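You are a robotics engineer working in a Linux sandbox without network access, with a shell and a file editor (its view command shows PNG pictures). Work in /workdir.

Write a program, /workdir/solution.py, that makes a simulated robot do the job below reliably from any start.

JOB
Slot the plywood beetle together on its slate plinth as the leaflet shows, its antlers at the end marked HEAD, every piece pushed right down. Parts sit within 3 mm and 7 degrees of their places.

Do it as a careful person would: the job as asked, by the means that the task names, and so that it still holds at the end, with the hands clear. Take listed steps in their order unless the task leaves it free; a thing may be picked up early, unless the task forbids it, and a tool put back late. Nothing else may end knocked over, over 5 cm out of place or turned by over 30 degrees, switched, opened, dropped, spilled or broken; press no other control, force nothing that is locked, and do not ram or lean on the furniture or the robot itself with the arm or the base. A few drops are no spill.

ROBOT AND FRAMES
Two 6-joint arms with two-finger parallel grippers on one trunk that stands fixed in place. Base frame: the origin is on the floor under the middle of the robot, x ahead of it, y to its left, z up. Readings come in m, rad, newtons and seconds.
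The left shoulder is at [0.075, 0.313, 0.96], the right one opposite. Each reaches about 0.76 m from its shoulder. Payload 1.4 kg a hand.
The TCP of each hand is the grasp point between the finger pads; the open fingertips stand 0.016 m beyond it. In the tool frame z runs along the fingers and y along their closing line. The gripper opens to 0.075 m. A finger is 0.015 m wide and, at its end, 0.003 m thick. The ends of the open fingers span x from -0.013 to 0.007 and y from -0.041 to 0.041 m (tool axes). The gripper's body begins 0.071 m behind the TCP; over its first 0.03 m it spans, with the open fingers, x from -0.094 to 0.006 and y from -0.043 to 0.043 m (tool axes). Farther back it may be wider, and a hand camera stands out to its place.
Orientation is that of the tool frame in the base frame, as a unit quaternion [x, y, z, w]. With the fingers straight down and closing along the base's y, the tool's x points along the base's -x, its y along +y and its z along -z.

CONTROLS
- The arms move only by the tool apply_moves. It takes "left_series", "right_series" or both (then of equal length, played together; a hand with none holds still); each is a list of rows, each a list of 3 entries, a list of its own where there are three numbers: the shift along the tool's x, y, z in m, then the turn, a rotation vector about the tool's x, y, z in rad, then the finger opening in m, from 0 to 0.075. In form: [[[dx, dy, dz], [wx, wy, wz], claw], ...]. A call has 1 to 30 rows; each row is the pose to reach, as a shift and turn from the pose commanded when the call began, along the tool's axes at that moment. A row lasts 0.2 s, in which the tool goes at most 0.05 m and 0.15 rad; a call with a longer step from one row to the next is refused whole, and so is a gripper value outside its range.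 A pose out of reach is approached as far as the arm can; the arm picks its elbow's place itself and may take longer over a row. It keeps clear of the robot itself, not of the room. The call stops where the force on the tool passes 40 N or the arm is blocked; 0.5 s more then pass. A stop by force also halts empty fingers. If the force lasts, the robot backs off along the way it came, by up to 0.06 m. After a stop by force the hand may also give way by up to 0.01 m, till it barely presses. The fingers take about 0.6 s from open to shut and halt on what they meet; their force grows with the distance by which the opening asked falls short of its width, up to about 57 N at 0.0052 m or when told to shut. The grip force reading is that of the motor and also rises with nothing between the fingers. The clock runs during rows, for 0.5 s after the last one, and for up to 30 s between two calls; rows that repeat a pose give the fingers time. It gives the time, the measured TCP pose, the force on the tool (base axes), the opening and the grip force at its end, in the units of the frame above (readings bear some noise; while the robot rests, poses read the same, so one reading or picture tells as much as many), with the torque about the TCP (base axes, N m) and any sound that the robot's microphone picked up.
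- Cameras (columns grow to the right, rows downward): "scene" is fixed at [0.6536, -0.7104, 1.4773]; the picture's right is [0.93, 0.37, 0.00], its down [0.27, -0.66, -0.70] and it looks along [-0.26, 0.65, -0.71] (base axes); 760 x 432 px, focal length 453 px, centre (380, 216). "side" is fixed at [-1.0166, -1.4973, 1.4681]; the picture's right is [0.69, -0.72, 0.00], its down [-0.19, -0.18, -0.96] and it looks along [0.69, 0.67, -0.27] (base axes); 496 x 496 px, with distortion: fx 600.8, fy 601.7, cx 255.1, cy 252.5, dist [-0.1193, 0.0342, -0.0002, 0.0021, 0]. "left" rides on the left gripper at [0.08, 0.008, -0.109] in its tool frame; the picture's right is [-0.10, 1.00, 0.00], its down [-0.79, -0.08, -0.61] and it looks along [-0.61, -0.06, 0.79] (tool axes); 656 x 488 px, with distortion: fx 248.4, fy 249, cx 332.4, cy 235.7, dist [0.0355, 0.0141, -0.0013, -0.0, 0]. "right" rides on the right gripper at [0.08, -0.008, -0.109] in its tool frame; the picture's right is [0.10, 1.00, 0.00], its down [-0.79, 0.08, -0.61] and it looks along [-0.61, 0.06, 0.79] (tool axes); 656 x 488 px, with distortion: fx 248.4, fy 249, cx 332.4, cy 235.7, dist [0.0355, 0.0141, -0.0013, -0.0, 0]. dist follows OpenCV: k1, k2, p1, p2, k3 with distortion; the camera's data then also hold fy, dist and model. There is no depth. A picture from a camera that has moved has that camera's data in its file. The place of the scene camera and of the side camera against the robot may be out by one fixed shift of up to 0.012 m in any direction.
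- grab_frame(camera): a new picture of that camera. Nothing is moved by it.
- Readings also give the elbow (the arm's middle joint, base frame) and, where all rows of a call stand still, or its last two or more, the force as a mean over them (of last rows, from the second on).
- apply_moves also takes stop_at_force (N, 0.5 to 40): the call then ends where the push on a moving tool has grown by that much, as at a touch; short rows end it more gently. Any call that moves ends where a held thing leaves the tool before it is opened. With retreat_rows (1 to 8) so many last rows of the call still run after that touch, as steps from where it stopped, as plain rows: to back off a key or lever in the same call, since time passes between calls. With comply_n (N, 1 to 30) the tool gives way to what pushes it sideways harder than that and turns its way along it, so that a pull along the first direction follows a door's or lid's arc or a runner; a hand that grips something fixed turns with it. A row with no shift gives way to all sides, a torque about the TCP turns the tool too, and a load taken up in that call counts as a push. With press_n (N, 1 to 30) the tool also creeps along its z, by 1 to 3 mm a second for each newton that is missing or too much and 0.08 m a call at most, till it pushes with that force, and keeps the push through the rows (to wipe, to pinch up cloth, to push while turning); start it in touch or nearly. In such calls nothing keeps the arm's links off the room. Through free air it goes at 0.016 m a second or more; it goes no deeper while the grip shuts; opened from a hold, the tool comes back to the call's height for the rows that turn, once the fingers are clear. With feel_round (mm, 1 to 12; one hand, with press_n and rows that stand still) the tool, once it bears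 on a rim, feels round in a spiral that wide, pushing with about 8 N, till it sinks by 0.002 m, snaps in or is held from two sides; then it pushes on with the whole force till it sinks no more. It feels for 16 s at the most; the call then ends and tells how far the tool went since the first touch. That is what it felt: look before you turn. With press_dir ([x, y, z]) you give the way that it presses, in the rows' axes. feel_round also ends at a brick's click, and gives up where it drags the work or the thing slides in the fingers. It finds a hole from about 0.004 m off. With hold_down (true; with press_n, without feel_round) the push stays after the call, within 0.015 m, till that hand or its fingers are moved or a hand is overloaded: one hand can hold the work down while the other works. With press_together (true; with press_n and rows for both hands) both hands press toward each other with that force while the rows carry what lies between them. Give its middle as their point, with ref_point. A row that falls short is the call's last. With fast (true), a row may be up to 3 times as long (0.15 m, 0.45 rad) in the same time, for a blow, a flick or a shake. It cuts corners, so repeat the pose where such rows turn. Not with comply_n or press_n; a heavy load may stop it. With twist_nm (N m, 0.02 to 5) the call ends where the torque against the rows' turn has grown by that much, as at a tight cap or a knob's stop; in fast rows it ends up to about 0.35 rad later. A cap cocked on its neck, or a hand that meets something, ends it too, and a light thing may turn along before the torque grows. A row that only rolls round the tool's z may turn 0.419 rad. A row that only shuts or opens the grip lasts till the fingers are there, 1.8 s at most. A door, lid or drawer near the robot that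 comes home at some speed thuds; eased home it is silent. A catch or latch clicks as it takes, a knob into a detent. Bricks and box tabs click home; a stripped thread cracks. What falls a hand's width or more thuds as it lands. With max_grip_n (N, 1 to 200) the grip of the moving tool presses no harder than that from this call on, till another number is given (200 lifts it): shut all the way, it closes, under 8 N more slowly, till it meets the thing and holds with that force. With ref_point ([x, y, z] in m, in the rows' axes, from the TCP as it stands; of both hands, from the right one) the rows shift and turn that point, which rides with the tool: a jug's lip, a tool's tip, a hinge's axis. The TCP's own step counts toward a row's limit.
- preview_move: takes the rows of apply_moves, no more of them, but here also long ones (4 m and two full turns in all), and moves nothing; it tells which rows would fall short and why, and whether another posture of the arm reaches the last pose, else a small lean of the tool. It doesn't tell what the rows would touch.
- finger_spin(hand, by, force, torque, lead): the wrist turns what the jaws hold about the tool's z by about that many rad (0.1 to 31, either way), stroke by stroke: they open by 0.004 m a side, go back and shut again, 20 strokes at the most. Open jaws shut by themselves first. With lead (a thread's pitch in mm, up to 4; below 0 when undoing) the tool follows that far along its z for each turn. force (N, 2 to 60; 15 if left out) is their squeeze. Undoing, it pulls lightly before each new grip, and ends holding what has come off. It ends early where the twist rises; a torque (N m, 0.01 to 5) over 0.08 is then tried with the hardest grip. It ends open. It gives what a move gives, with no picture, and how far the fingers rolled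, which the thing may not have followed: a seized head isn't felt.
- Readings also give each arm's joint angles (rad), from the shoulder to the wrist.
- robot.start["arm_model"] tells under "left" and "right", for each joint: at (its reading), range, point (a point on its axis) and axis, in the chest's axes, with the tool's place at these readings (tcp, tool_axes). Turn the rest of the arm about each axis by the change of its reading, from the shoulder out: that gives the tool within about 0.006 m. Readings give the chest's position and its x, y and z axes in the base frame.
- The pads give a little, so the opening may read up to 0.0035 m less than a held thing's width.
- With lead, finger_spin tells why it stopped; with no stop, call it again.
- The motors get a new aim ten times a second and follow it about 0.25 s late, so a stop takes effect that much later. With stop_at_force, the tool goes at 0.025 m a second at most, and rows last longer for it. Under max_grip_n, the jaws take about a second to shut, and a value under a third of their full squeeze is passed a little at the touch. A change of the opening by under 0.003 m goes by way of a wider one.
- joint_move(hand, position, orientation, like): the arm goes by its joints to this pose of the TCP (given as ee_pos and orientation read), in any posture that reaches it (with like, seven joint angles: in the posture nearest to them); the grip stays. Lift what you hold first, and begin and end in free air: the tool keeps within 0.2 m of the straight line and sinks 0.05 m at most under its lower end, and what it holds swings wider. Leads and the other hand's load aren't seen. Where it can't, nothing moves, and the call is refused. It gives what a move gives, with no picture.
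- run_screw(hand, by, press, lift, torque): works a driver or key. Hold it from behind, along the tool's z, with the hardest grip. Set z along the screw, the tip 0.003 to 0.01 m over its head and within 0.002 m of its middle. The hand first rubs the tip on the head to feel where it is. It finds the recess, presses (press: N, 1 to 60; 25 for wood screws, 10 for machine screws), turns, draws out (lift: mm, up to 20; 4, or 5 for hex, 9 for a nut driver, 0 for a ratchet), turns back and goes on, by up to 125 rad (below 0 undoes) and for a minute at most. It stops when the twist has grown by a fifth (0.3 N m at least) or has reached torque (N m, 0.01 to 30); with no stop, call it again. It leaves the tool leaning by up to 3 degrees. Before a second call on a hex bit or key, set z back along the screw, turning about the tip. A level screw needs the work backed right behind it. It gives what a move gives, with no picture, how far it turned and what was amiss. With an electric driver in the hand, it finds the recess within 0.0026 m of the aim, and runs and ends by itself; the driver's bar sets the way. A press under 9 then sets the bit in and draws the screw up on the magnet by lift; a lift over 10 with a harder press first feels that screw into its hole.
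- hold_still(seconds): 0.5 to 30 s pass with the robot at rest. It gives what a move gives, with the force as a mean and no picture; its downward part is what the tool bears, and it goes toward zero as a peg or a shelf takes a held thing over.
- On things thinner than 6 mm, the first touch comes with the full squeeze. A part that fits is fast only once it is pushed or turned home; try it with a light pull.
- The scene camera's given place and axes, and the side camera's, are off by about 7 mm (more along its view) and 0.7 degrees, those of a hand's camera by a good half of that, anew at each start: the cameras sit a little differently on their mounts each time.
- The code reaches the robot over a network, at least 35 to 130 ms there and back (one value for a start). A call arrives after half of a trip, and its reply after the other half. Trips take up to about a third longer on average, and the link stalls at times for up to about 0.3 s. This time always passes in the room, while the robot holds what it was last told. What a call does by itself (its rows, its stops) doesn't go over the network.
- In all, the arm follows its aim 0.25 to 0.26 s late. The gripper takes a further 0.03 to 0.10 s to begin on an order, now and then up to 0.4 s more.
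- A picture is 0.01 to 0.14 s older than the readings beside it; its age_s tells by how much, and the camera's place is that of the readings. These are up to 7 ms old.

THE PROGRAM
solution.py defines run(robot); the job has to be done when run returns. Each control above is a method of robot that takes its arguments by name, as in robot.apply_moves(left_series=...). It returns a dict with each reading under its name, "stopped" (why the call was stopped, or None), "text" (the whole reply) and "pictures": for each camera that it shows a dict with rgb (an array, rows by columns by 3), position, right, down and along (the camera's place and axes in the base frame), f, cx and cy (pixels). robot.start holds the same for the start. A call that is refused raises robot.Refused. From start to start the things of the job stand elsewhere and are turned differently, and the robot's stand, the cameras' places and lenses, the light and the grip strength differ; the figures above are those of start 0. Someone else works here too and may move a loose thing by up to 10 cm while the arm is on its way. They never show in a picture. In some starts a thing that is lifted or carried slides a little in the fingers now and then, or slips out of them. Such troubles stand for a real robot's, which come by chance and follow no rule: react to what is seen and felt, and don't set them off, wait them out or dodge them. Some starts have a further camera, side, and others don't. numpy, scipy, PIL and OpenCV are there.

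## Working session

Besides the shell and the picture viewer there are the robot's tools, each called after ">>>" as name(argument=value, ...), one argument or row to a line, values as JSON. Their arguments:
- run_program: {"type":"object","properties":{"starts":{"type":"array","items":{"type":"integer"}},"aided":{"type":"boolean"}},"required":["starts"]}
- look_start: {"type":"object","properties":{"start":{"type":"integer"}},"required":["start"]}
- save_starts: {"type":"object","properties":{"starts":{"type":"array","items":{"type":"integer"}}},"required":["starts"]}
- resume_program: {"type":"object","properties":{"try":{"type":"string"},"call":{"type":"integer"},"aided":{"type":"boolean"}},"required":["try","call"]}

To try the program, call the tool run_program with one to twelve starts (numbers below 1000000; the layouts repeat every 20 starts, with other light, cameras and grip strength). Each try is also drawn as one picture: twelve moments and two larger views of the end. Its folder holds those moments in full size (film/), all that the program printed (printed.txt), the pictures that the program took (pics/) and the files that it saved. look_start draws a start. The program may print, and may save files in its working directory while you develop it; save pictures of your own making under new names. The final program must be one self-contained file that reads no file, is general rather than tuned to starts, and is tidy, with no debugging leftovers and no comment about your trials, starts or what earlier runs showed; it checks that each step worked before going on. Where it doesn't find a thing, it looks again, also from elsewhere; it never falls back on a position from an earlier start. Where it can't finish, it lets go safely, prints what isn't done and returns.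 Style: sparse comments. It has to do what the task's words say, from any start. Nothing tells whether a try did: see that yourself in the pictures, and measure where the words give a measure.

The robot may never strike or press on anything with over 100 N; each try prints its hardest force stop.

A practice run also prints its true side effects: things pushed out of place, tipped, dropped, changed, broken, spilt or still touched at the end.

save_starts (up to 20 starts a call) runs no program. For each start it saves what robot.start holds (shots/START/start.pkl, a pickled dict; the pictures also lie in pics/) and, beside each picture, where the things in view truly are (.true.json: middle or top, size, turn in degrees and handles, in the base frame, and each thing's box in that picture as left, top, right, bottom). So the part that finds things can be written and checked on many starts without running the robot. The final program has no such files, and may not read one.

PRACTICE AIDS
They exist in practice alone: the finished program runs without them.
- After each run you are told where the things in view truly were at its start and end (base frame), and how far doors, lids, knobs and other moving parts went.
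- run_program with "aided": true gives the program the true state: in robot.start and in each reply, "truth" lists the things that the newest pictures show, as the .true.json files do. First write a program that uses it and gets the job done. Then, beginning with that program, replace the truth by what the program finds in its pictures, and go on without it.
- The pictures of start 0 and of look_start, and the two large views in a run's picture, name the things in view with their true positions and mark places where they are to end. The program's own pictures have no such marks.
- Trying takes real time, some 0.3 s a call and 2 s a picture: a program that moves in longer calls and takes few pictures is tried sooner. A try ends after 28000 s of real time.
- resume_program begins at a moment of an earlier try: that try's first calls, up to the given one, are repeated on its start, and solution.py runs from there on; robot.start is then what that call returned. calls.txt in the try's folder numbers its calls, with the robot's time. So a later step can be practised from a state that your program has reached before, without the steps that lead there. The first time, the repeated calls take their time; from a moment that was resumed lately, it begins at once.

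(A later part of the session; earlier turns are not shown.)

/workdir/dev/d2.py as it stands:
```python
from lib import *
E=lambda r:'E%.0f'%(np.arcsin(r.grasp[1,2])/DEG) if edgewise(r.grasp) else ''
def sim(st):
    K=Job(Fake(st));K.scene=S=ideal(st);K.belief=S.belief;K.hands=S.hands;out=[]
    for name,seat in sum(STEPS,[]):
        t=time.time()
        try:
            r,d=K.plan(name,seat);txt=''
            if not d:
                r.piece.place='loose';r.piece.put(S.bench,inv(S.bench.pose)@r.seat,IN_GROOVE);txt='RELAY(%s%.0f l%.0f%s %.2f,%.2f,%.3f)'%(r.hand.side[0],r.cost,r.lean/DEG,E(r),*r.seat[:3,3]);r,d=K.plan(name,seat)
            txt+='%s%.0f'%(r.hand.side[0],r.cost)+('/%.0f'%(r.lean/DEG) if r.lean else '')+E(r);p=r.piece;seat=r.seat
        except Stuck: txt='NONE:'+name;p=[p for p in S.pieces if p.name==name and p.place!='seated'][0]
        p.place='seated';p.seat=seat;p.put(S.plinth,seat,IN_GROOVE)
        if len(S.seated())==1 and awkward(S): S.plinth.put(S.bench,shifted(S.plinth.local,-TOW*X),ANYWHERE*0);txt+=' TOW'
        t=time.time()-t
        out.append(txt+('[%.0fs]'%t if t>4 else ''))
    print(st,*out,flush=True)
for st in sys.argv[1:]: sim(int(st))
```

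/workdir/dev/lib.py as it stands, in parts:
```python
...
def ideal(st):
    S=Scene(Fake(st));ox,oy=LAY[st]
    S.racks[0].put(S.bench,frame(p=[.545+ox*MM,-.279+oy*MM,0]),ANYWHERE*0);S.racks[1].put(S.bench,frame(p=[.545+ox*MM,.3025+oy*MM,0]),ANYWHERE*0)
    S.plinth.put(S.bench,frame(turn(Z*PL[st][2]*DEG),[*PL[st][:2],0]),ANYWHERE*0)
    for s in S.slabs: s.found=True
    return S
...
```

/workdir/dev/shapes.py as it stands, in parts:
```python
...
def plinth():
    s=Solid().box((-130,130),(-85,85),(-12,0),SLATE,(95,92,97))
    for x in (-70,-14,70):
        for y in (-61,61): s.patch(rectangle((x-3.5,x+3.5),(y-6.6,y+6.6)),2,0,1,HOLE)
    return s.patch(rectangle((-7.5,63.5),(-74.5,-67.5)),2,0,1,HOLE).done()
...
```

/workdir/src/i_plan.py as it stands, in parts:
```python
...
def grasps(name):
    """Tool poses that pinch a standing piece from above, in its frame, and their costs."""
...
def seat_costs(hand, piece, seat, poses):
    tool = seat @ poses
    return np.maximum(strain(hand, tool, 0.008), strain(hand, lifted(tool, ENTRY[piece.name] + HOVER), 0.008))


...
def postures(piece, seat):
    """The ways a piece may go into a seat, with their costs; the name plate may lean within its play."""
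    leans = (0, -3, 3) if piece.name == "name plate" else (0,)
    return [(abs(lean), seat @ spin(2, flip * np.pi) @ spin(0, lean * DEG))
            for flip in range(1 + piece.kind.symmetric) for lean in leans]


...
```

>>> run_program(
  starts=[180,181,192,199],
  aided=true,
)

```text
start 180: the program ran to its end; ended at 296 s after 163 calls; force stops 0; side effects: beetle spine is still touched; picture: runs/023_start180/film.png
truly, at the start (base frame, m): slate plinth middle [0.522, 0.025, 0.746], turned -163.0 degrees; leg arch middle [0.435, -0.225, 0.774], turned -90.0 degrees; leg arch middle [0.505, -0.225, 0.774], turned -90.0 degrees; leg arch middle [0.575, -0.225, 0.774], turned -90.0 degrees; beetle spine middle [0.65, -0.28, 0.778], turned -90.0 degrees; antlers middle [0.655, 0.37, 0.78], turned -90.0 degrees; head piece middle [0.46, 0.37, 0.765], turned -90.0 degrees; neck shield middle [0.59, 0.37, 0.768], turned -90.0 degrees; middle rib middle [0.435, 0.25, 0.769], turned -90.0 degrees; large rib middle [0.545, 0.25, 0.774], turned -90.0 degrees; large rib middle [0.6, 0.25, 0.774], turned -90.0 degrees; large rib middle [0.655, 0.25, 0.774], turned -90.0 degrees; middle rib middle [0.49, 0.25, 0.769], turned -90.0 degrees; tail rib middle [0.525, 0.37, 0.765], turned -90.0 degrees; wing case middle [0.505, -0.36, 0.769], turned -90.0 degrees; wing case middle [0.575, -0.36, 0.769], turned -90.0 degrees
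truly, at the end (base frame, m): slate plinth middle [0.488, 0.028, 0.746], turned -162.0 degrees; leg arch middle [0.501, 0.033, 0.77], turned -72.0 degrees; leg arch middle [0.554, 0.05, 0.77], turned -72.0 degrees; leg arch middle [0.421, 0.006, 0.77], turned 108.0 degrees; beetle spine middle [0.48, -0.328, 0.821], turned -9.0 degrees; antlers middle [0.655, 0.37, 0.78], turned -90.0 degrees; head piece middle [0.46, 0.37, 0.765], turned -90.0 degrees; neck shield middle [0.59, 0.37, 0.768], turned -90.0 degrees; middle rib middle [0.435, 0.25, 0.769], turned -90.0 degrees; large rib middle [0.545, 0.25, 0.774], turned -90.0 degrees; large rib middle [0.6, 0.25, 0.774], turned -90.0 degrees; large rib middle [0.655, 0.25, 0.774], turned -90.0 degrees; middle rib middle [0.49, 0.25, 0.769], turned -90.0 degrees; tail rib middle [0.525, 0.37, 0.765], turned -90.0 degrees; wing case middle [0.507, -0.36, 0.769], turned -90.0 degrees; wing case middle [0.577, -0.36, 0.769], turned -90.0 degrees
Stuck('the spine is not where it was') 3

start 181: the program ran to its end; ended at 304 s after 171 calls; force stops 0; side effects: beetle spine is still touched; picture: runs/023_start181/film.png
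truly, at the start (base frame, m): slate plinth middle [0.534, -0.021, 0.746], turned 101.0 degrees; leg arch middle [0.435, -0.275, 0.774], turned -90.0 degrees; leg arch middle [0.505, -0.275, 0.774], turned -90.0 degrees; leg arch middle [0.575, -0.275, 0.774], turned -90.0 degrees; beetle spine middle [0.65, -0.33, 0.778], turned -90.0 degrees; antlers middle [0.655, 0.32, 0.78], turned -90.0 degrees; head piece middle [0.46, 0.32, 0.765], turned -90.0 degrees; neck shield middle [0.59, 0.32, 0.768], turned -90.0 degrees; middle rib middle [0.435, 0.2, 0.769], turned -90.0 degrees; large rib middle [0.545, 0.2, 0.774], turned -90.0 degrees; large rib middle [0.6, 0.2, 0.774], turned -90.0 degrees; large rib middle [0.655, 0.2, 0.774], turned -90.0 degrees; middle rib middle [0.49, 0.2, 0.769], turned -90.0 degrees; tail rib middle [0.525, 0.32, 0.765], turned -90.0 degrees; wing case middle [0.505, -0.41, 0.769], turned -90.0 degrees; wing case middle [0.575, -0.41, 0.769], turned -90.0 degrees
truly, at the end (base frame, m): slate plinth middle [0.497, -0.022, 0.746], turned 98.0 degrees; leg arch middle [0.497, -0.033, 0.776], turned 11.0 degrees; leg arch middle [0.507, -0.091, 0.77], turned -172.0 degrees; leg arch middle [0.487, 0.048, 0.77], turned -172.0 degrees; beetle spine middle [0.477, -0.329, 0.808], turned 1.0 degrees; antlers middle [0.655, 0.32, 0.78], turned -90.0 degrees; head piece middle [0.46, 0.32, 0.765], turned -90.0 degrees; neck shield middle [0.59, 0.32, 0.768], turned -90.0 degrees; middle rib middle [0.435, 0.2, 0.769], turned -90.0 degrees; large rib middle [0.545, 0.2, 0.774], turned -90.0 degrees; large rib middle [0.6, 0.2, 0.774], turned -90.0 degrees; large rib middle [0.655, 0.2, 0.774], turned -90.0 degrees; middle rib middle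 [0.49, 0.2, 0.769], turned -90.0 degrees; tail rib middle [0.525, 0.32, 0.765], turned -90.0 degrees; wing case middle [0.505, -0.41, 0.769], turned -90.0 degrees; wing case middle [0.575, -0.41, 0.769], turned -90.0 degrees
Stuck('the spine is not where it was') 3

start 192: the program ran to its end; ended at 953 s after 522 calls; force stops 0; side effects: none; picture: runs/023_start192/film.png
truly, at the start (base frame, m): slate plinth middle [0.548, 0.075, 0.746], turned -99.0 degrees; leg arch middle [0.435, -0.175, 0.774], turned -90.0 degrees; leg arch middle [0.505, -0.175, 0.774], turned -90.0 degrees; leg arch middle [0.575, -0.175, 0.774], turned -90.0 degrees; beetle spine middle [0.65, -0.23, 0.778], turned -90.0 degrees; antlers middle [0.655, 0.42, 0.78], turned -90.0 degrees; head piece middle [0.46, 0.42, 0.765], turned -90.0 degrees; neck shield middle [0.59, 0.42, 0.768], turned -90.0 degrees; middle rib middle [0.435, 0.3, 0.769], turned -90.0 degrees; large rib middle [0.545, 0.3, 0.774], turned -90.0 degrees; large rib middle [0.6, 0.3, 0.774], turned -90.0 degrees; large rib middle [0.655, 0.3, 0.774], turned -90.0 degrees; middle rib middle [0.49, 0.3, 0.769], turned -90.0 degrees; tail rib middle [0.525, 0.42, 0.765], turned -90.0 degrees; wing case middle [0.505, -0.31, 0.769], turned -90.0 degrees; wing case middle [0.575, -0.31, 0.769], turned -90.0 degrees
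truly, at the end (base frame, m): slate plinth middle [0.518, 0.076, 0.746], turned -97.0 degrees; leg arch middle [0.519, 0.09, 0.77], turned -7.0 degrees; leg arch middle [0.525, 0.146, 0.77], turned -7.0 degrees; leg arch middle [0.51, 0.007, 0.77], turned 173.0 degrees; beetle spine middle [0.518, 0.077, 0.803], turned -96.0 degrees; antlers middle [0.53, 0.188, 0.828], turned 175.0 degrees; head piece middle [0.527, 0.16, 0.812], turned 173.0 degrees; neck shield middle [0.524, 0.132, 0.816], turned 173.0 degrees; middle rib middle [0.521, 0.104, 0.817], turned 175.0 degrees; large rib middle [0.518, 0.077, 0.821], turned 175.0 degrees; large rib middle [0.515, 0.049, 0.821], turned -5.0 degrees; large rib middle [0.512, 0.021, 0.821], turned 175.0 degrees; middle rib middle [0.508, -0.007, 0.817], turned 174.0 degrees; tail rib middle [0.505, -0.034, 0.812], turned 174.0 degrees; wing case middle [0.488, 0.051, 0.836], turned 84.0 degrees; wing case middle [0.542, 0.047, 0.836], turned 84.0 degrees
done

start 199: the program ran to its end; ended at 275 s after 158 calls; force stops 0; side effects: beetle spine is still touched; picture: runs/023_start199/film.png
truly, at the start (base frame, m): slate plinth middle [0.522, 0.07, 0.746], turned -165.0 degrees; leg arch middle [0.435, -0.225, 0.774], turned -90.0 degrees; leg arch middle [0.505, -0.225, 0.774], turned -90.0 degrees; leg arch middle [0.575, -0.225, 0.774], turned -90.0 degrees; beetle spine middle [0.65, -0.28, 0.778], turned -90.0 degrees; antlers middle [0.655, 0.37, 0.78], turned -90.0 degrees; head piece middle [0.46, 0.37, 0.765], turned -90.0 degrees; neck shield middle [0.59, 0.37, 0.768], turned -90.0 degrees; middle rib middle [0.435, 0.25, 0.769], turned -90.0 degrees; large rib middle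 [0.545, 0.25, 0.774], turned -90.0 degrees; large rib middle [0.6, 0.25, 0.774], turned -90.0 degrees; large rib middle [0.655, 0.25, 0.774], turned -90.0 degrees; middle rib middle [0.49, 0.25, 0.769], turned -90.0 degrees; tail rib middle [0.525, 0.37, 0.765], turned -90.0 degrees; wing case middle [0.505, -0.36, 0.769], turned -90.0 degrees; wing case middle [0.575, -0.36, 0.769], turned -90.0 degrees
truly, at the end (base frame, m): slate plinth middle [0.479, 0.071, 0.746], turned -166.0 degrees; leg arch middle [0.492, 0.074, 0.77], turned -76.0 degrees; leg arch middle [0.546, 0.088, 0.77], turned -75.0 degrees; leg arch middle [0.411, 0.053, 0.77], turned 104.0 degrees; beetle spine middle [0.475, -0.077, 0.803], turned -64.0 degrees; antlers middle [0.655, 0.37, 0.78], turned -90.0 degrees; head piece middle [0.46, 0.37, 0.765], turned -90.0 degrees; neck shield middle [0.59, 0.37, 0.768], turned -90.0 degrees; middle rib middle [0.435, 0.25, 0.769], turned -90.0 degrees; large rib middle [0.545, 0.25, 0.774], turned -90.0 degrees; large rib middle [0.6, 0.25, 0.774], turned -90.0 degrees; large rib middle [0.655, 0.25, 0.774], turned -90.0 degrees; middle rib middle [0.49, 0.25, 0.769], turned -90.0 degrees; tail rib middle [0.525, 0.37, 0.765], turned -90.0 degrees; wing case middle [0.505, -0.36, 0.769], turned -90.0 degrees; wing case middle [0.575, -0.36, 0.769], turned -90.0 degrees
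Stuck('the spine is not where it was') 3
```

```bash
cd /workdir; dev/sm 023; for s in 180 181 199; do dev/lg 023_start$s 190 | sed -n '/===== spine/,$p'; done
```

```text
== 023_start180  474 s  3 call 131 cpu 33
leg/3 p1 w0 | leg/9 p2 w4 | leg/3 p1 w5 | spine(relay) p0 w0 | spine p0 w0 | 
 142 !! apply_moves 45 stopped in row 3 (left hand): the arm was blocked; the commanded pose is now the measured one stopped in row 3 (left hand): the arm was blocked; the commanded pose is now the me
 145 !! apply_moves 46 stopped in row 4 (left hand): the arm was blocked; the commanded pose is now the measured one stopped in row 4 (left hand): the arm was blocked; the commanded pose is now the me
 467 END Stuck('the spine is not where it was')
== 023_start181  504 s  3 call 133 cpu 34
leg p1 w1 | leg p1 w3 | leg/3 p1 w4 | spine(relay) p0 w0 | spine p0 w0 | 
 179 !! apply_moves 56 stopped in row 3 (right hand): the arm was blocked; the commanded pose is now the measured one stopped in row 3 (right hand): the arm was blocked; the commanded pose is now the 
 185 !! apply_moves 57 stopped in row 6 (right hand): the arm was blocked; the commanded pose is now the measured one stopped in row 6 (right hand): the arm was blocked; the commanded pose is now the 
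 499 END Stuck('the spine is not where it was')
== 023_start192 1385 s  16 call 520 cpu 74
leg p1 w4 | leg/3 p1 w0 | leg/3 p1 w3 R | spine p1 w1 | large p1 w0 | large/6 p1 w0 | large p1 w0 | middle p1 w0 | middle p1 w0 | neck/6 p1 w0 | tail p1 w0 | antlers p1 w0 | head p3 w0 | wing p2 w1 R | wing/6 p2 w0 R | name p1 w1 | 
 188 !! apply_moves 59 stopped in row 3 (left hand): the arm was blocked; the commanded pose is now the measured one stopped in row 3 (left hand): the arm was blocked; the commanded pose is now the me
 191 !! apply_moves 60 stopped in row 4 (left hand): the arm was blocked; the commanded pose is now the measured one stopped in row 4 (left hand): the arm was blocked; the commanded pose is now the me
 195 !! apply_moves 61 stopped in row 5 (left hand): the arm was blocked; the commanded pose is now the measured one stopped in row 5 (left hand): the arm was blocked; the commanded pose is now the me
 199 !! apply_moves 62 stopped in row 6 (left hand): the arm was blocked; the commanded pose is now the measured one stopped in row 6 (left hand): the arm was blocked; the commanded pose is now the me
 203 !! apply_moves 63 stopped in row 6 (left hand): the arm was blocked; the commanded pose is now the measured one stopped in row 6 (left hand): the arm was blocked; the commanded pose is now the me
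== 023_start199  450 s  3 call 130 cpu 31
leg/3 p1 w4 | leg/3 p1 w2 | leg/3 p1 w0 | spine(relay) p0 w0 | spine p0 w0 | 
 160 !! apply_moves 52 stopped in row 3 (left hand): the arm was blocked; the commanded pose is now the measured one stopped in row 3 (left hand): the arm was blocked; the commanded pose is now the me
 163 !! apply_moves 53 stopped in row 4 (left hand): the arm was blocked; the commanded pose is now the measured one stopped in row 4 (left hand): the arm was blocked; the commanded pose is now the me
 178 !! apply_moves 59 stopped in row 3 (left hand): the arm was blocked; the commanded pose is now the measured one stopped in row 3 (left hand): the arm was blocked; the commanded pose is now the me
 181 !! apply_moves 60 stopped in row 4 (left hand): the arm was blocked; the commanded pose is now the measured one stopped in row 4 (left hand): the arm was blocked; the commanded pose is now the me
 185 !! apply_moves 61 stopped in row 6 (left hand): the arm was blocked; the commanded pose is now the measured one stopped in row 6 (left hand): the arm was blocked; the commanded pose is now the me
 388 ===== spine right False cost 19.3 lean 0 tilt 0 [-14.   -6.7  52.7] EDGE 30
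 398 LOOK 23 r grasp 0.58/984
 400 grasp miss [ 0.3  0.4 -1.9] [-0.7  0.5 -2.7  0.   0.   1.4]
 403 in [1.8 1.5 5.1] [-1.9  0.5  2.5]
 405 grasp miss [ 0.3  0.3 -0.2] [-0.5  0.8 -4.2  0.   0.   1.4]
 408 in [3.2 0.5 6. ] [2.7 0.  2.5]
 410 grasp miss [ 0.4 -0.5  0.5] [-0.4  0.9 -4.3  0.   0.   1.4]
 413 in [ 3.2 -0.   5.9] [ 3.3 -0.4  3.2]
 416 width 0.0204
 423 watch 5.9 [-1.  -1.2  1.7  0.3  0.6 -0.8]
 436 LOOK 24 l observe 0.62/1629 held 0.62/236 [  0.9  -0.6  -0.3 -26.9 -12.    3.6] true [ 0.6 -2.8 -1.9]
 440 LOOK 25 r observe 0.63/1536 held 0.62/506 [  1.1  -0.3  -0.2 -30.6 -13.7   5.7] true [ 0.5 -2.8 -1.7]
 443 grasp miss [-3.1  0.4 -1.3] [-0.2  0.7 -4.1  0.   0.   1.4]
 447 grasp miss [-0.6 -0.4 -0.2] [-2.7  1.2 -5.1  0.   0.   1.4]
 450 set down [ -0.2  -0.6  -0.5 -19.1   1.6   0.4] [ 0.1 -1.3  1.9]
 457 LOOK 26 l set_down 0.52/1585 spine 0.03/215
 457 ===== spine right True cost 0.9 lean 0 tilt -18 [21.1  0.  55.2] 
 467 LOOK 27 r grasp 0.21/1631 rack 0.25/1109 wing case 0.08/120 wing case 0.04/124 spine 0.02/192
 467 END Stuck('the spine is not where it was')
 470 LOOK 28 l run 0.53/1587 spine 0.08/216
 474 LOOK 29 r run 0.20/1631 rack 0.23/1108 wing case 0.09/122 wing case 0.04/122 spine 0.04/197
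 421 ===== spine right False cost 18.9 lean 0 tilt 0 [-14.   -6.7  52.7] EDGE 30
 430 LOOK 23 r grasp 0.57/820
 432 grasp miss [-0.7 -0.9  0.4] [-0.6  1.9 -0.2  0.   0.  -0.4]
 435 in [3. 1. 6.] [ 3.5 -1.1  2.9]
 438 grasp miss [-1.5  0.6 -1.2] [-1.1  1.2  0.1  0.   0.  -0.4]
 441 in [3.9 0.5 6.6] [2.  0.2 2.6]
 443 grasp miss [-0.1 -1.1 -3. ] [-2.3  1.6 -0.9  0.   0.  -0.4]
 445 grasp miss [2.1 0.8 4.8] [-2.4  0.8 -3.3  0.   0.  -0.4]
 448 LOOK 24 r line_up 0.56/848
 450 grasp miss [-0.9  0.3 -3.5] [-0.8  1.4  0.5  0.   0.  -0.4]
 452 grasp miss [1.7 0.5 2.9] [-1.5  1.6 -2.3  0.   0.  -0.4]
 454 grasp miss [-1.   1.4 -1.1] [-0.2  2.   0.1  0.   0.  -0.4]
 456 in [2.1 0.  6.3] [ 1.5 -0.6  3.1]
 458 width 0.0204
 465 watch 6.3 [-0.9 -1.   1.4  0.1 -0.4 -0.6]
 474 LOOK 25 l observe 0.58/861 held 0.64/137 [ -0.    0.2   0.  -33.1  -4.4  -2.9] true [  1.1 -10.   -1.8]
 477 LOOK 26 r observe 0.60/1508 held 0.62/492 [  0.3  -0.3   0.3 -36.4  -7.6  -5. ] true [  1.3 -10.   -1.9]
 480 grasp miss [-3.  -1.3 -3.3] [-1.   3.1 -0.8  0.   0.  -0.4]
 483 grasp miss [-0.9  0.2 -0.1] [-3.3  1.9 -3.5  0.   0.  -0.4]
 485 set down [ 0.5  1.  -0.3 -4.5  4.3 -2.3] [-1.4  0.   4.1]
 492 LOOK 27 l set_down 0.46/886 spine 0.07/136
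 492 ===== spine right True cost 0.4 lean 0 tilt 6 [-16.3   0.   49.6] 
 499 LOOK 28 r grasp 0.33/1698 rack 0.35/1255 spine 0.03/250
 499 END Stuck('the spine is not where it was')
 501 LOOK 29 l run 0.45/909 spine 0.09/135
 504 LOOK 30 r run 0.33/1683 spine 0.03/257
 377 ===== spine right False cost 19.5 lean 0 tilt 0 [14.  -6.3 58. ] EDGE 27
 388 LOOK 21 r grasp 0.58/846
 390 grasp miss [-0.5 -0.7  0.1] [-0.6 -1.6  0.8  0.   0.   0. ]
 392 in [1.7 0.5 1.6] [ 1.7 -1.   3.5]
 395 width 0.0204
 403 watch 4.2 [-0.2 -1.1  1.4  0.7 -0.6  0.3]
 412 LOOK 22 l observe 0.58/957 held 0.49/171 [  0.5   0.    0.4 -92.4   2.9  15.1] true [ 6.3 -8.  -2.8]
 415 LOOK 23 r observe 0.59/1048 held 0.62/500 [   0.4   -1.2    0.1 -131.    -2.4    7.4] plinth 0.22/92 true [ 6.3 -7.6 -2.5]
 418 grasp miss [-1.  -1.3 -3.7] [-0.8 -1.9  0.8  0.   0.   0. ]
 421 grasp miss [-0.2  1.2  0.6] [-2.1 -2.3 -2.1  0.   0.   0. ]
 424 set down [-2.1  0.7 -0.8 -3.5 -4.  -4.1] [0.8 0.7 2.6]
 434 LOOK 24 l set_down 0.44/1148 rack 0.26/293 spine 0.02/169
 434 ===== spine right True cost 1.2 lean 0 tilt -24 [20.3  0.  55.5] 
 444 LOOK 25 r grasp 0.48/2061 spine 0.02/293
 444 END Stuck('the spine is not where it was')
 447 LOOK 26 l run 0.47/1204 spine 0.05/178
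 450 LOOK 27 r run 0.48/2063 spine 0.02/290
```

```bash
cd /workdir; dev/lg 023_start192 190 | awk '/EDGE/{p=1} /#####/{p=0} p'; dev/lg 023_start181 190 | sed -n '/##### 0/,/##### 1/p'
```

```text
 422 ===== spine right True cost 9.5 lean 0 tilt 0 [14.  -7.8 56.5] EDGE 39
 427 LOOK 22 r grasp 0.59/922
 429 grasp miss [-0.3 -1.2 -1.2] [-4.2 -2.5 -3.1  0.   0.  -2.5]
 431 grasp miss [2.8 1.2 1.3] [-4.6 -3.4 -4.   0.   0.  -2.5]
 434 LOOK 23 r line_up 0.56/829
 436 grasp miss [-2.   0.7 -1.7] [-2.2 -2.7 -3.   0.   0.  -2.5]
 439 in [ 2.7 -0.4  6.4] [-3.6 -0.7  3.1]
 442 grasp miss [-0.5 -0.6 -1.2] [-3.7 -1.9 -4.3  0.   0.  -2.5]
 445 in [3.2 0.4 6.4] [-4.8 -1.1  3.3]
 447 grasp miss [0.3 1.2 0.8] [-4.2 -2.4 -5.3  0.   0.  -2.5]
 449 grasp miss [0.3 0.3 1.5] [-3.8 -1.4 -4.7  0.   0.  -2.5]
 452 in [5.2 0.6 7.6] [ 0.9 -0.4  4.1]
 454 width 0.0205
 466 watch 4.0 [-0.  -1.5  2.   0.4 -0.6  0.1]
 473 LOOK 24 l observe 0.62/1734 held 0.62/205 [  0.7  -0.4   0.4 -17.6   7.1   1.5] true [ 1.7 -3.4  0.5]
 476 LOOK 25 r observe 0.62/1648 held 0.62/592 [ -0.2  -0.2   0.2 -38.    3.2  -2.7] true [ 1.3 -3.9  0.6]
 481 peck [ -2.6  -3.2  10.  -12.3  -8.2   6.3] [3.8 4.2 4. ] [-3.6 -1.2 -3.5  0.   0.  -2.5]
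 484 down [-3.5  0.4  8.9  4.8 -1.2  2.6] [1.8 3.6 7.7]
 487 pressed [-2.5 -1.4  5.4  2.9 -4.3  8.8] [-0.5 -0.6 14.4]
 489 pressed [-1.   0.1  5.3  4.7 -4.1  6.3] [ 3.5  3.5 15. ]
 493 LOOK 26 l settled 0.62/1698 held 0.62/178 [ -0.1  -1.1   0.8 -61.3   6.2  -3.4] true [ 0.2 -4.2  0.8]
 493 seen [-0.6  0.5  8.3 -4.3  8.   1.1]
 497 wiggled [  1.4  -1.5  -0.2 -11.2   0.4  -7.7] [-0.3 -0.9  3.5]
 500 pressed [  2.2  -2.7  -2.9 -15.6  -1.   -7. ] [ 3.7  4.9 12.3]
 505 LOOK 27 l settled 0.60/1691 held 0.62/171 [ -0.2  -2.    0.3 -70.7   3.6  -0.1] true [-0.1 -3.2  1.7]
 505 seen [  0.8   1.2  -0.9 -12.3  -0.8 -11.6]
 511 LOOK 28 l release 0.56/1710 spine 0.13/196
 511 seated spine [ 2.  -0.3  1.6  9.3  9.9 -1.2] [ 0.5  0.5  0.6 10.2  5.8  4.4]
 615 ===== large rib left True cost 9.8 lean 0 tilt 0 [-0.  -8.2 48.6] EDGE 42
 620 LOOK 39 l grasp 0.65/907
 621 grasp miss [-0.5  0.9  0.1] [-1.4  0.6  0.3  0.   0.  -0.2]
 622 in [ 0.7 -0.7  1.6] [1.  0.  2.6]
 624 width 0.0464
 633 LOOK 40 r observe 0.58/780 held 0.67/55 [ 0.1 -1.9 -0.4  4.2 -2.9  1.7] true [-0.5 -5.5 -0.4]
 636 LOOK 41 l observe 0.61/1035 held 0.65/141 [  0.4  -0.9  -0.1 -40.5  -4.3  -0.3] true [ 0.1 -3.6 -0.7]
 639 peck [-0.7  0.4 32.3 -0.3 -0.2 -1. ] [ 0.  -0.3  2.2] [-1.6  1.   0.3  0.   0.  -0.2]
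 641 down [ 1.  -0.  14.7 -3.5 -5.  -0.4] [ 6.1 -1.1  0.9]
 644 down [-1.9 -0.3  7.4 -2.6  2.8  0.7] [ 2.8 -0.4  4.8]
 645 down [-1.3  0.9  6.   5.2  1.8  0.3] [4.8 0.8 6.9]
 648 pressed [ -0.8  -3.1  -2.4 -12.8   0.7   6.4] [-0.5 -0.6 13. ]
 653 LOOK 42 r settled 0.56/844 held 0.57/73 [  0.5  -1.1  -0.5 -27.4  -4.8  -1.7] true [-1.1 -5.1 -0. ]
 653 seen [-0.2 -0.1 -0.3 10.2  0.4  3.5]
 657 LOOK 43 r release 0.56/894
 657 seated large rib [ 0.2 -0.1 -0.1 -4.3  0.7  2.3] [ 0.2  0.4  0.4 13.2  7.1 11.2]
 891 ===== antlers left True cost 8.4 lean 0 tilt -23 [-22.5  -6.7  57.2] EDGE 30
 897 LOOK 64 l grasp 0.59/772
 899 grasp miss [-0.6  0.8 -3.9] [-1.3  0.4  0.   0.   0.  -0.2]
 901 grasp miss [ 0.7 -0.7  2.6] [-1.7  1.1 -3.1  0.   0.  -0.2]
 904 LOOK 65 l line_up 0.59/790
 906 grasp miss [-0.6 -0.4 -2.3] [-1.2  0.5 -1.   0.   0.  -0.2]
 908 grasp miss [ 1.1 -0.1  2.7] [-1.7  0.2 -2.8  0.   0.  -0.2]
 910 grasp miss [1.9 0.6 3.4] [-0.9  0.  -0.7  0.   0.  -0.2]
 912 in [-0.8  0.6 -0.3] [ 0.2 -0.8  1.3]
 915 width 0.0145
 925 watch 2.5 [ 0.7 -1.   1.4  0.2 -0.  -0. ]
 933 LOOK 66 r observe 0.58/1239 held 0.54/111 [ 0.4  0.1 -0.4  9.9  8.4  7.6] true [ 1.  -4.9 -1.5]
 936 LOOK 67 l observe 0.58/909 held 0.67/183 [-0.2  0.2 -0.5 14.7 10.8  0.7] true [ 0.8 -5.1 -1. ]
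 940 peck [-0.  -1.2 13.9 -3.6  0.8  2.3] [ 0.7 -0.2  2.1] [ 0.7  0.4  2.   0.   0.  -0.2]
 944 down [ 0.3 -0.6  2.8 -3.4  4.6 -2.4] [ 0.9 -0.1  1.7]
 948 pressed [  1.1   4.4  -1.    7.7   3.5 -11.1] [2.2 4.1 8.2]
 955 LOOK 68 r settled 0.58/1139 held 0.63/90 [-0.1 -0.1 -0.4 15.5 10.1  1.1] true [ 0.3 -5.4 -1.1]
 955 seen [-0.2  1.1  0.1  1.1  8.1 -4.7]
 962 LOOK 69 r release 0.58/1139
 962 seated antlers [  0.1  -0.    0.1  -0.8   3.  -21.5] [ 0.3  0.4  0.4 12.5  6.7 11.4]
  77 ##### 0 call 20 cpu 23
  78 ===== leg arch right True cost 1.3 lean 0 tilt 18 [-13.2   0.   47.2] 
  89 LOOK 1 r grasp 0.56/1934 leg arch 0.26/225
  91 grasp miss [-1.1  1.1 -1.1] [0. 0. 0. 0. 0. 0.]
  94 width 0.0055
 104 watch 3.4 [-0.3 -1.3  2.  -0.1 -0.2 -0.1]
 112 LOOK 2 l observe 0.56/1323 held 0.52/133 [ 1.4 -0.   0.8  1.2  0.8 -3.7] true [ 4.8 -9.8 -1.9]
 115 LOOK 3 r observe 0.58/1436 held 0.44/156 [ 0.8 -0.1  0.1 -3.3  2.1 -3.5] true [ 4.5 -9.5 -2. ]
 120 peck [-0.7 -3.1 10.3 -7.3  1.6 -6.1] [8.8 3.9 6.6] [-0.7  1.  -0.9  0.   0.   0. ]
 124 LOOK 4 r enter 0.58/1377 held 0.44/153 [ 0.7 -0.1  0.1 -7.   1.  -3.6] true [ 5.  -8.6 -2.3]
 124 seen [ -1.3  -2.1  10.4 -11.6   2.1  -4.5]
 128 wiggled [-1.4  1.4  0.4 -9.8  0.5  0.7] [1.4 0.6 1.8]
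 132 pressed [-2.6 -0.5 -1.4 -9.6  8.   1. ] [-5.2 -3.3 11.4]
 137 LOOK 5 l settled 0.56/1283 held 0.48/116 [ 0.7 -0.1 -0.7 -6.9  4.6 -2.9] true [ 4.5 -7.7 -2. ]
 137 seen [-0.3 -1.2 -0.1 -8.9  4.6 -2.5]
 145 tow 4.0 4.1 [ -3.8   2.1   0.6  10.1 -14.2   4.1] [-0.8 -5.4 -0.2]
 147 tow 4.0 4.2 [ -3.8   2.6   1.1  13.2 -19.8   4.6] [12.6  3.5  0.5]
 149 tow 4.7 4.7 [ -4.2   2.5   1.2  11.3 -22.    4.2] [ 6.2 -2.7  0.5]
 151 tow 5.4 4.9 [ -4.4   2.8   2.1  10.9 -26.3   4.3] [16.   4.5  0.2]
 154 tow 6.1 5.3 [ -4.8   2.6   1.8   9.2 -23.9   3.8] [12.9  1.3  0.4]
 156 tow 6.8 7.1 [ -6.7   2.8   1.5  11.5 -20.1   4.1] [-0.8 -6.5  1. ]
 159 tow 7.5 7.9 [ -7.4   3.    2.1  11.3 -22.1   4.1] [15.2  2.4  1.2]
 161 tow 8.2 9.3 [ -8.8   3.2   2.4  11.8 -20.1   2.1] [13.6  1.1 -0.3]
 163 tow 8.9 11.0 [-10.5   3.5   2.7   9.7 -21.8   1.7] [16.9  2.6  0.9]
 166 tow 9.6 15.9 [-15.4   4.    3.2   8.8 -11.5   1.2] [11.5  0.3  2.1]
 168 tow 9.6 17.5 [-16.9   4.8   3.8  12.8 -13.8  -0.1] [10.8 -0.9  2.8]
 171 tow 10.3 23.9 [-23.1   6.3   5.    8.6  -7.5   5.1] [16.1  1.7  3.5]
 174 tow 10.3 27.0 [-26.2   7.    6.1  11.8 -16.    5.8] [14.7  1.3  4.1]
 176 tow 10.3 29.0 [-28.1   7.4   6.5  13.4 -20.1   6.1] [14.6  1.5  3.3]
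 179 !! apply_moves 56 stopped in row 3 (right hand): the arm was blocked; the commanded pose is now the measured one stopped in row 3 (right hand): the arm was blocked; the commanded pose i
 179 tow 11.0 27.3 [-26.4   7.    9.1   7.5 -31.6  -0.8] [1.4 0.7 0.3]
 185 !! apply_moves 57 stopped in row 6 (right hand): the arm was blocked; the commanded pose is now the measured one stopped in row 6 (right hand): the arm was blocked; the commanded pose i
 185 tow 11.7 43.5 [-42.2  10.4   6.2   3.3  19.   15.9] [0.9 1.4 1. ]
 190 LOOK 6 l tow 0.56/1007 held 0.47/109 [   5.6   -0.1    1.3   -6.7 -131.3   -2.9] true [  8.8 -10.2  -1.9]
 194 LOOK 7 r tow 0.58/1385 held 0.45/140 [   6.1   -0.1    1.3   -7.3 -131.9   -3.2] true [  8.9 -11.   -1.8]
 199 down [-0.8  2.5  8.5 -0.9 -1.6 34. ] [-8.6 -3.6  4. ]
 202 pressed [-4.8  3.3  3.1  1.   5.2 41.7] [ 5.   2.4 14.6]
 204 pressed [-5.1  3.5  3.4  2.4  1.1 42.5] [ 6.1  1.4 13.7]
 211 LOOK 8 l settled 0.56/1000 held 0.50/102 [   8.    -0.1    2.1   -7.2 -196.3   -3.4] true [  8.3 -11.2  -2. ]
 211 seen [ -0.6   3.5   6.1  11.2 -75.   37.4]
 214 pressed [ -1.4   2.3   3.6  13.4 -77.8  37.5] [-1.6 -0.8 13.6]
 220 LOOK 9 l settled 0.56/1006 held 0.51/108 [   8.1   -0.1    2.5   -7.  -195.3   -3.5] true [  9.1 -10.9  -1.9]
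 220 seen [ -0.1   3.2   5.9  14.1 -78.6  38.8]
 226 LOOK 10 l release 0.54/1091 leg arch 0.31/128
 226 seated leg arch [ -0.3  -0.    3.5  36.7 -25.   -4.6] [ 0.3  0.4  0.4 17.4  3.6  4.8]
 226 ##### 1 call 76 cpu 29
```

```bash
cd /workdir; for r in 021_start100 021_start121 021_start116 023_start180 023_start192 023_start199; do echo $r; grep -E ' tow |tow 0' runs/$r/log.txt | awk '/LOOK/{print;next} NR%4==0' | cut -c1-120; done; cd dev; sed -i 's/if len(S.seated())==1 and awkward(S)/if len(S.seated())==1 and not os.environ.get("NOTOW") and awkward(S)/' d2.py; (NOTOW=1 python d2.py 0 12 7 16 > /tmp/a & NOTOW=1 python d2.py 1 19 17 >/tmp/b; wait); sort -n /tmp/a /tmp/b
```

```text
021_start100
 164 tow 5.7 4.5 [-1.5 -4.3 -1.5 -4.1 -0.7 -7.4] [ 7.8 -0.8  3.3]
 179 tow 12.1 -0.2 [-0.5  0.4  0.3 13.3  4.  -7.2] [-0.2  1.5  1.5]
 198 tow 17.1 29.6 [ -7.  -28.8  -0.4 -42.2   9.1 -25.5] [-1.8  2.4  4.4]
 208 LOOK 6 r tow 0.53/1368 held 0.51/137 [ -0.3  -0.1   0.1  -0.6 -20.7   6.3] true [8514.  8972.8 8226.1]
 213 LOOK 7 l tow 0.57/985 held 0.38/95 [-6.5 -0.1 -0.6  0.4 19.3  6.7] true [8515.4 8970.  8226.1]
021_start121
 242 tow 5.7 5.3 [-4.8  3.   0.6  5.4 -1.5  7.1] [-6.6 -7.8 -1.1]
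 256 tow 11.9 12.1 [-11.5   4.   -0.3  -0.9  26.9  13.4] [14.7  2.1  6.1]
 265 LOOK 11 l tow 0.56/1059 held 0.45/119 [  11.3   -0.3    3.3   -5.6 -181.9    9.4] true [8499.5 9024.2 8226.3]
 269 LOOK 12 r tow 0.56/1394 held 0.40/114 [   9.5   -0.3    4.2   -5.6 -204.2    9. ] true [8501.4 9024.3 8224.5]
021_start116
 178 tow 5.7 4.2 [ 1.   4.1 -1.3  0.2 -1.3  0.9] [ 2.4 -2.4  3.2]
 191 tow 11.5 -0.4 [  1.6  -0.5  -0.3 -26.8  -4.6   4.3] [3.5 1.1 1.1]
 207 LOOK 5 l tow 0.50/709 held 0.55/104 [ -0.3  -0.3   0.1  -2.1 -10.8  11.5] true [8550.5 9086.3 8225.7]
 213 LOOK 6 r tow 0.35/546 held 0.56/141 [ -0.3  -0.3   0.1  -2.1 -10.8  11.5] plinth 0.25/379 true [8550.5 9086.3 8225.
023_start180
 136 tow 5.4 4.4 [ -0.7  -4.4   0.   32.  -16.2  -5.2] [ 8.7 -0.4 -1.3]
 145 tow 8.2 4.2 [-1.4 -4.   1.5 35.6 -3.  -4.9] [0.7 0.8 0.3]
 155 tow 8.9 32.3 [-11.2 -30.3  -0.3   5.3   4.1  -1.2] [14.8 -1.   0.9]
 163 LOOK 5 r tow 0.55/1354 held 0.53/144 [  1.6  -0.1   1.9  -2.2 -37.1   5.8] true [ 2.9 -2.2 -2.2]
 166 LOOK 6 l tow 0.58/984 held 0.43/79 [  1.   -0.3   2.1  -0.3 -38.1   6.1] true [ 2.8 -2.4 -2.6]
023_start192
 162 tow 5.4 6.8 [ -6.4  -3.1   0.6 -10.5 -26.1  -2.3] [11.4 -1.2 -2.8]
 171 tow 7.5 14.0 [-13.7  -3.3   0.7  -6.  -21.8   3.5] [11.9 -1.1 -1. ]
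 180 tow 8.2 27.5 [-26.9  -5.6   2.2  -4.7 -18.    6. ] [13.4 -1.7  0.8]
 191 tow 10.3 32.7 [-32.1  -6.2   6.3   0.7 -32.    5.2] [ 0.6 -1.2  2. ]
 207 tow 13.1 34.2 [-33.5  -7.    6.3  13.9 -31.1  -2.9] [-0.4 -0.6  3.4]
 217 LOOK 6 r tow 0.54/520 held 0.59/109 [   5.4   -0.1    4.5   -0.9 -138.4    8.8] true [ 2.8 -5.7 -2.7]
 221 LOOK 7 l tow 0.64/1592 held 0.56/94 [   5.4   -0.1    3.7   -1.3 -137.6    9.3] true [ 2.9 -5.8 -2.2]
023_start199
 154 tow 5.4 4.8 [  0.2  -5.1  -0.8  29.5 -13.1  -2.2] [6.9 0.7 2.5]
 163 tow 8.2 1.4 [ 0.7 -1.6  1.6 31.1 -1.3 -4.2] [ 1.6 -0.2  1.6]
 173 tow 8.9 25.6 [ -5.1 -25.1   0.3   7.7  -4.8  -5.5] [12.7 -0.5  0.9]
 185 tow 10.3 35.9 [ -8.8 -34.8   2.4  25.1  -0.8  -6. ] [-0.5  0.6  0.3]
 202 tow 13.1 42.7 [ -9.6 -41.6   1.    3.9   4.9  -8. ] [0.6 1.7 4.8]
 207 LOOK 6 r tow 0.57/727 held 0.66/129 [ 0.6  0.1  0.5  1.3 -5.   1.8] true [10.1 -5.9 -4. ]
 211 LOOK 7 l tow 0.57/921 held 0.48/102 [-0.4  0.1  0.3  2.1 -7.1  2.7] true [ 9.2 -6.8 -3.6]
0 l4/3 RELAY(r13 l0 0.47,-0.12,0.740)l2[6s] r1/3 RELAY(r20 l0E30 0.47,-0.28,0.746)r1[4s] l1 l3/6 l8E30 l2 l1 l4/3 l1 l9E33 RELAY(l14 l0 0.48,0.16,0.740)l4[5s] r2 r2/3 r6
1 r1 r1 r2/3 RELAY(r22 l0E30 0.47,-0.33,0.746)r3 l3 l4/6 l9E33 r4/3 l1 l11/9 l1 l13E39 RELAY(l15 l0 0.43,0.11,0.740)r2 RELAY(r15 l0 0.45,-0.13,0.740)l4[7s] r3 NONE:name plate[4s]
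7 l2 l3/3 r2 r9/9 l0 l0 l3/6 l0 l0 l0 l1 l8E27 l8 RELAY(r12 l0 0.42,-0.03,0.740)l1[10s] r4 RELAY(r13 l0 0.42,0.01,0.740)l6[10s]
12 l2 l5/3 r2/3 r11E45 l1 l4/6 RELAY(l20 l0E30 0.47,-0.07,0.740)l1 l1 l2 l3/6 l3 l8E30 l3 r4 r11/6 r6
16 r1 r1 r1 r2/6 l3 l2 l4/6 r2 l1 l5 l1 l14E39 RELAY(l12 l0 0.44,0.07,0.740)r3[4s] r2 r2 r6
17 r1 r2 r1 r3/6 l1 l1 l4/6 l2 l0 l2 l1 l8E24 l4 r2 r2 r6
19 l5/3 l14/9 r2/3 RELAY(r20 l0E30 0.47,-0.27,0.746)r2 l1 l3/6 l8E30 l2 l0 l4/3 l1 l9E33 RELAY(l15 l0 0.45,0.16,0.740)l4[6s] r3 r3/3 r7
```

```bash
cd /workdir/dev; cat > q2.py <<'E'
from lib import *
for st in range(20):
    scene=ideal(st);out=[]
    for name, seat in sum(STEPS, []):
        piece = next(p for p in scene.pieces if p.name == name)
        poses, costs = grasps(name)
        out.append(min((costs + e+seat_costs(hand, piece, scene.plinth.pose @ way, poses)).min() for hand in scene.hands for e, way in postures(piece, seat)))
    print(st,np.array(out).round(1))
E
python q2.py
```

```text
0 [1.7 2.5 0.7 1.2 1.1 0.7 0.4 1.5 0.1 2.2 0.  4.8 3.7 0.5 0.8 0. ]
1 [1.3 1.2 1.2 2.2 1.  1.2 1.  0.9 0.5 0.6 0.2 0.5 0.5 2.7 1.  3.7]
2 [0.7 0.7 0.7 0.3 0.5 0.5 0.3 0.2 0.2 0.1 0.1 0.  0.  0.3 0.8 0. ]
3 [0.7 0.7 0.7 0.  0.1 0.1 0.  0.  0.  0.  0.  0.  0.  0.  0.1 0. ]
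4 [0.7 0.7 0.7 0.  0.  0.  0.  0.  0.  0.  0.  0.  0.  0.  0.  0. ]
5 [1.3 1.2 0.7 0.5 0.9 0.3 0.1 0.8 0.  0.6 0.  0.5 0.5 0.2 0.5 0. ]
6 [0.7 0.7 0.7 0.  0.  0.  0.1 0.  0.  0.  0.  0.  0.  0.  0.  0. ]
7 [0.7 0.7 0.7 0.  0.  0.  0.  0.  0.  0.2 0.  6.  4.2 0.  0.1 0. ]
8 [0.9 0.8 0.7 0.2 0.5 0.3 0.2 0.5 0.2 0.5 0.1 0.1 0.2 0.1 1.2 0. ]
9 [0.7 0.7 0.8 0.  0.2 0.2 0.3 0.2 0.2 0.2 0.1 0.2 0.2 0.1 1.4 0. ]
10 [0.7 0.7 0.9 0.1 0.2 0.3 0.5 0.1 0.6 0.1 0.9 0.  0.  1.  0.2 0.8]
11 [0.7 0.7 0.7 0.  0.1 0.1 0.2 0.  0.2 0.  0.3 0.  0.  0.2 0.  0.2]
12 [1.3 1.  1.7 3.7 0.9 1.  1.2 0.6 1.3 0.5 0.9 0.5 0.5 0.8 4.5 0. ]
13 [0.7 0.7 0.9 0.  0.1 0.2 0.3 0.1 0.3 0.  0.1 0.  0.  0.1 0.6 0. ]
14 [0.7 0.7 0.7 0.  0.1 0.1 0.  0.  0.  0.  0.  0.  0.  0.  0.1 0. ]
15 [0.7 0.7 0.7 0.  0.1 0.1 0.1 0.1 0.  0.  0.  0.  0.  0.1 0.3 0. ]
16 [0.7 0.9 0.7 0.1 0.1 0.  0.  0.2 0.  0.3 0.  7.9 1.6 0.1 0.1 0. ]
17 [0.9 2.  0.7 0.4 0.5 0.2 0.1 0.9 0.  1.5 0.  4.  2.7 0.1 0.1 0. ]
18 [0.7 0.7 0.7 0.  0.1 0.1 0.  0.  0.  0.  0.  0.  0.  0.  0.1 0. ]
19 [1.3 2.2 0.7 0.6 0.8 0.4 0.2 1.2 0.1 2.  0.  4.8 3.6 0.2 0.7 0. ]
```

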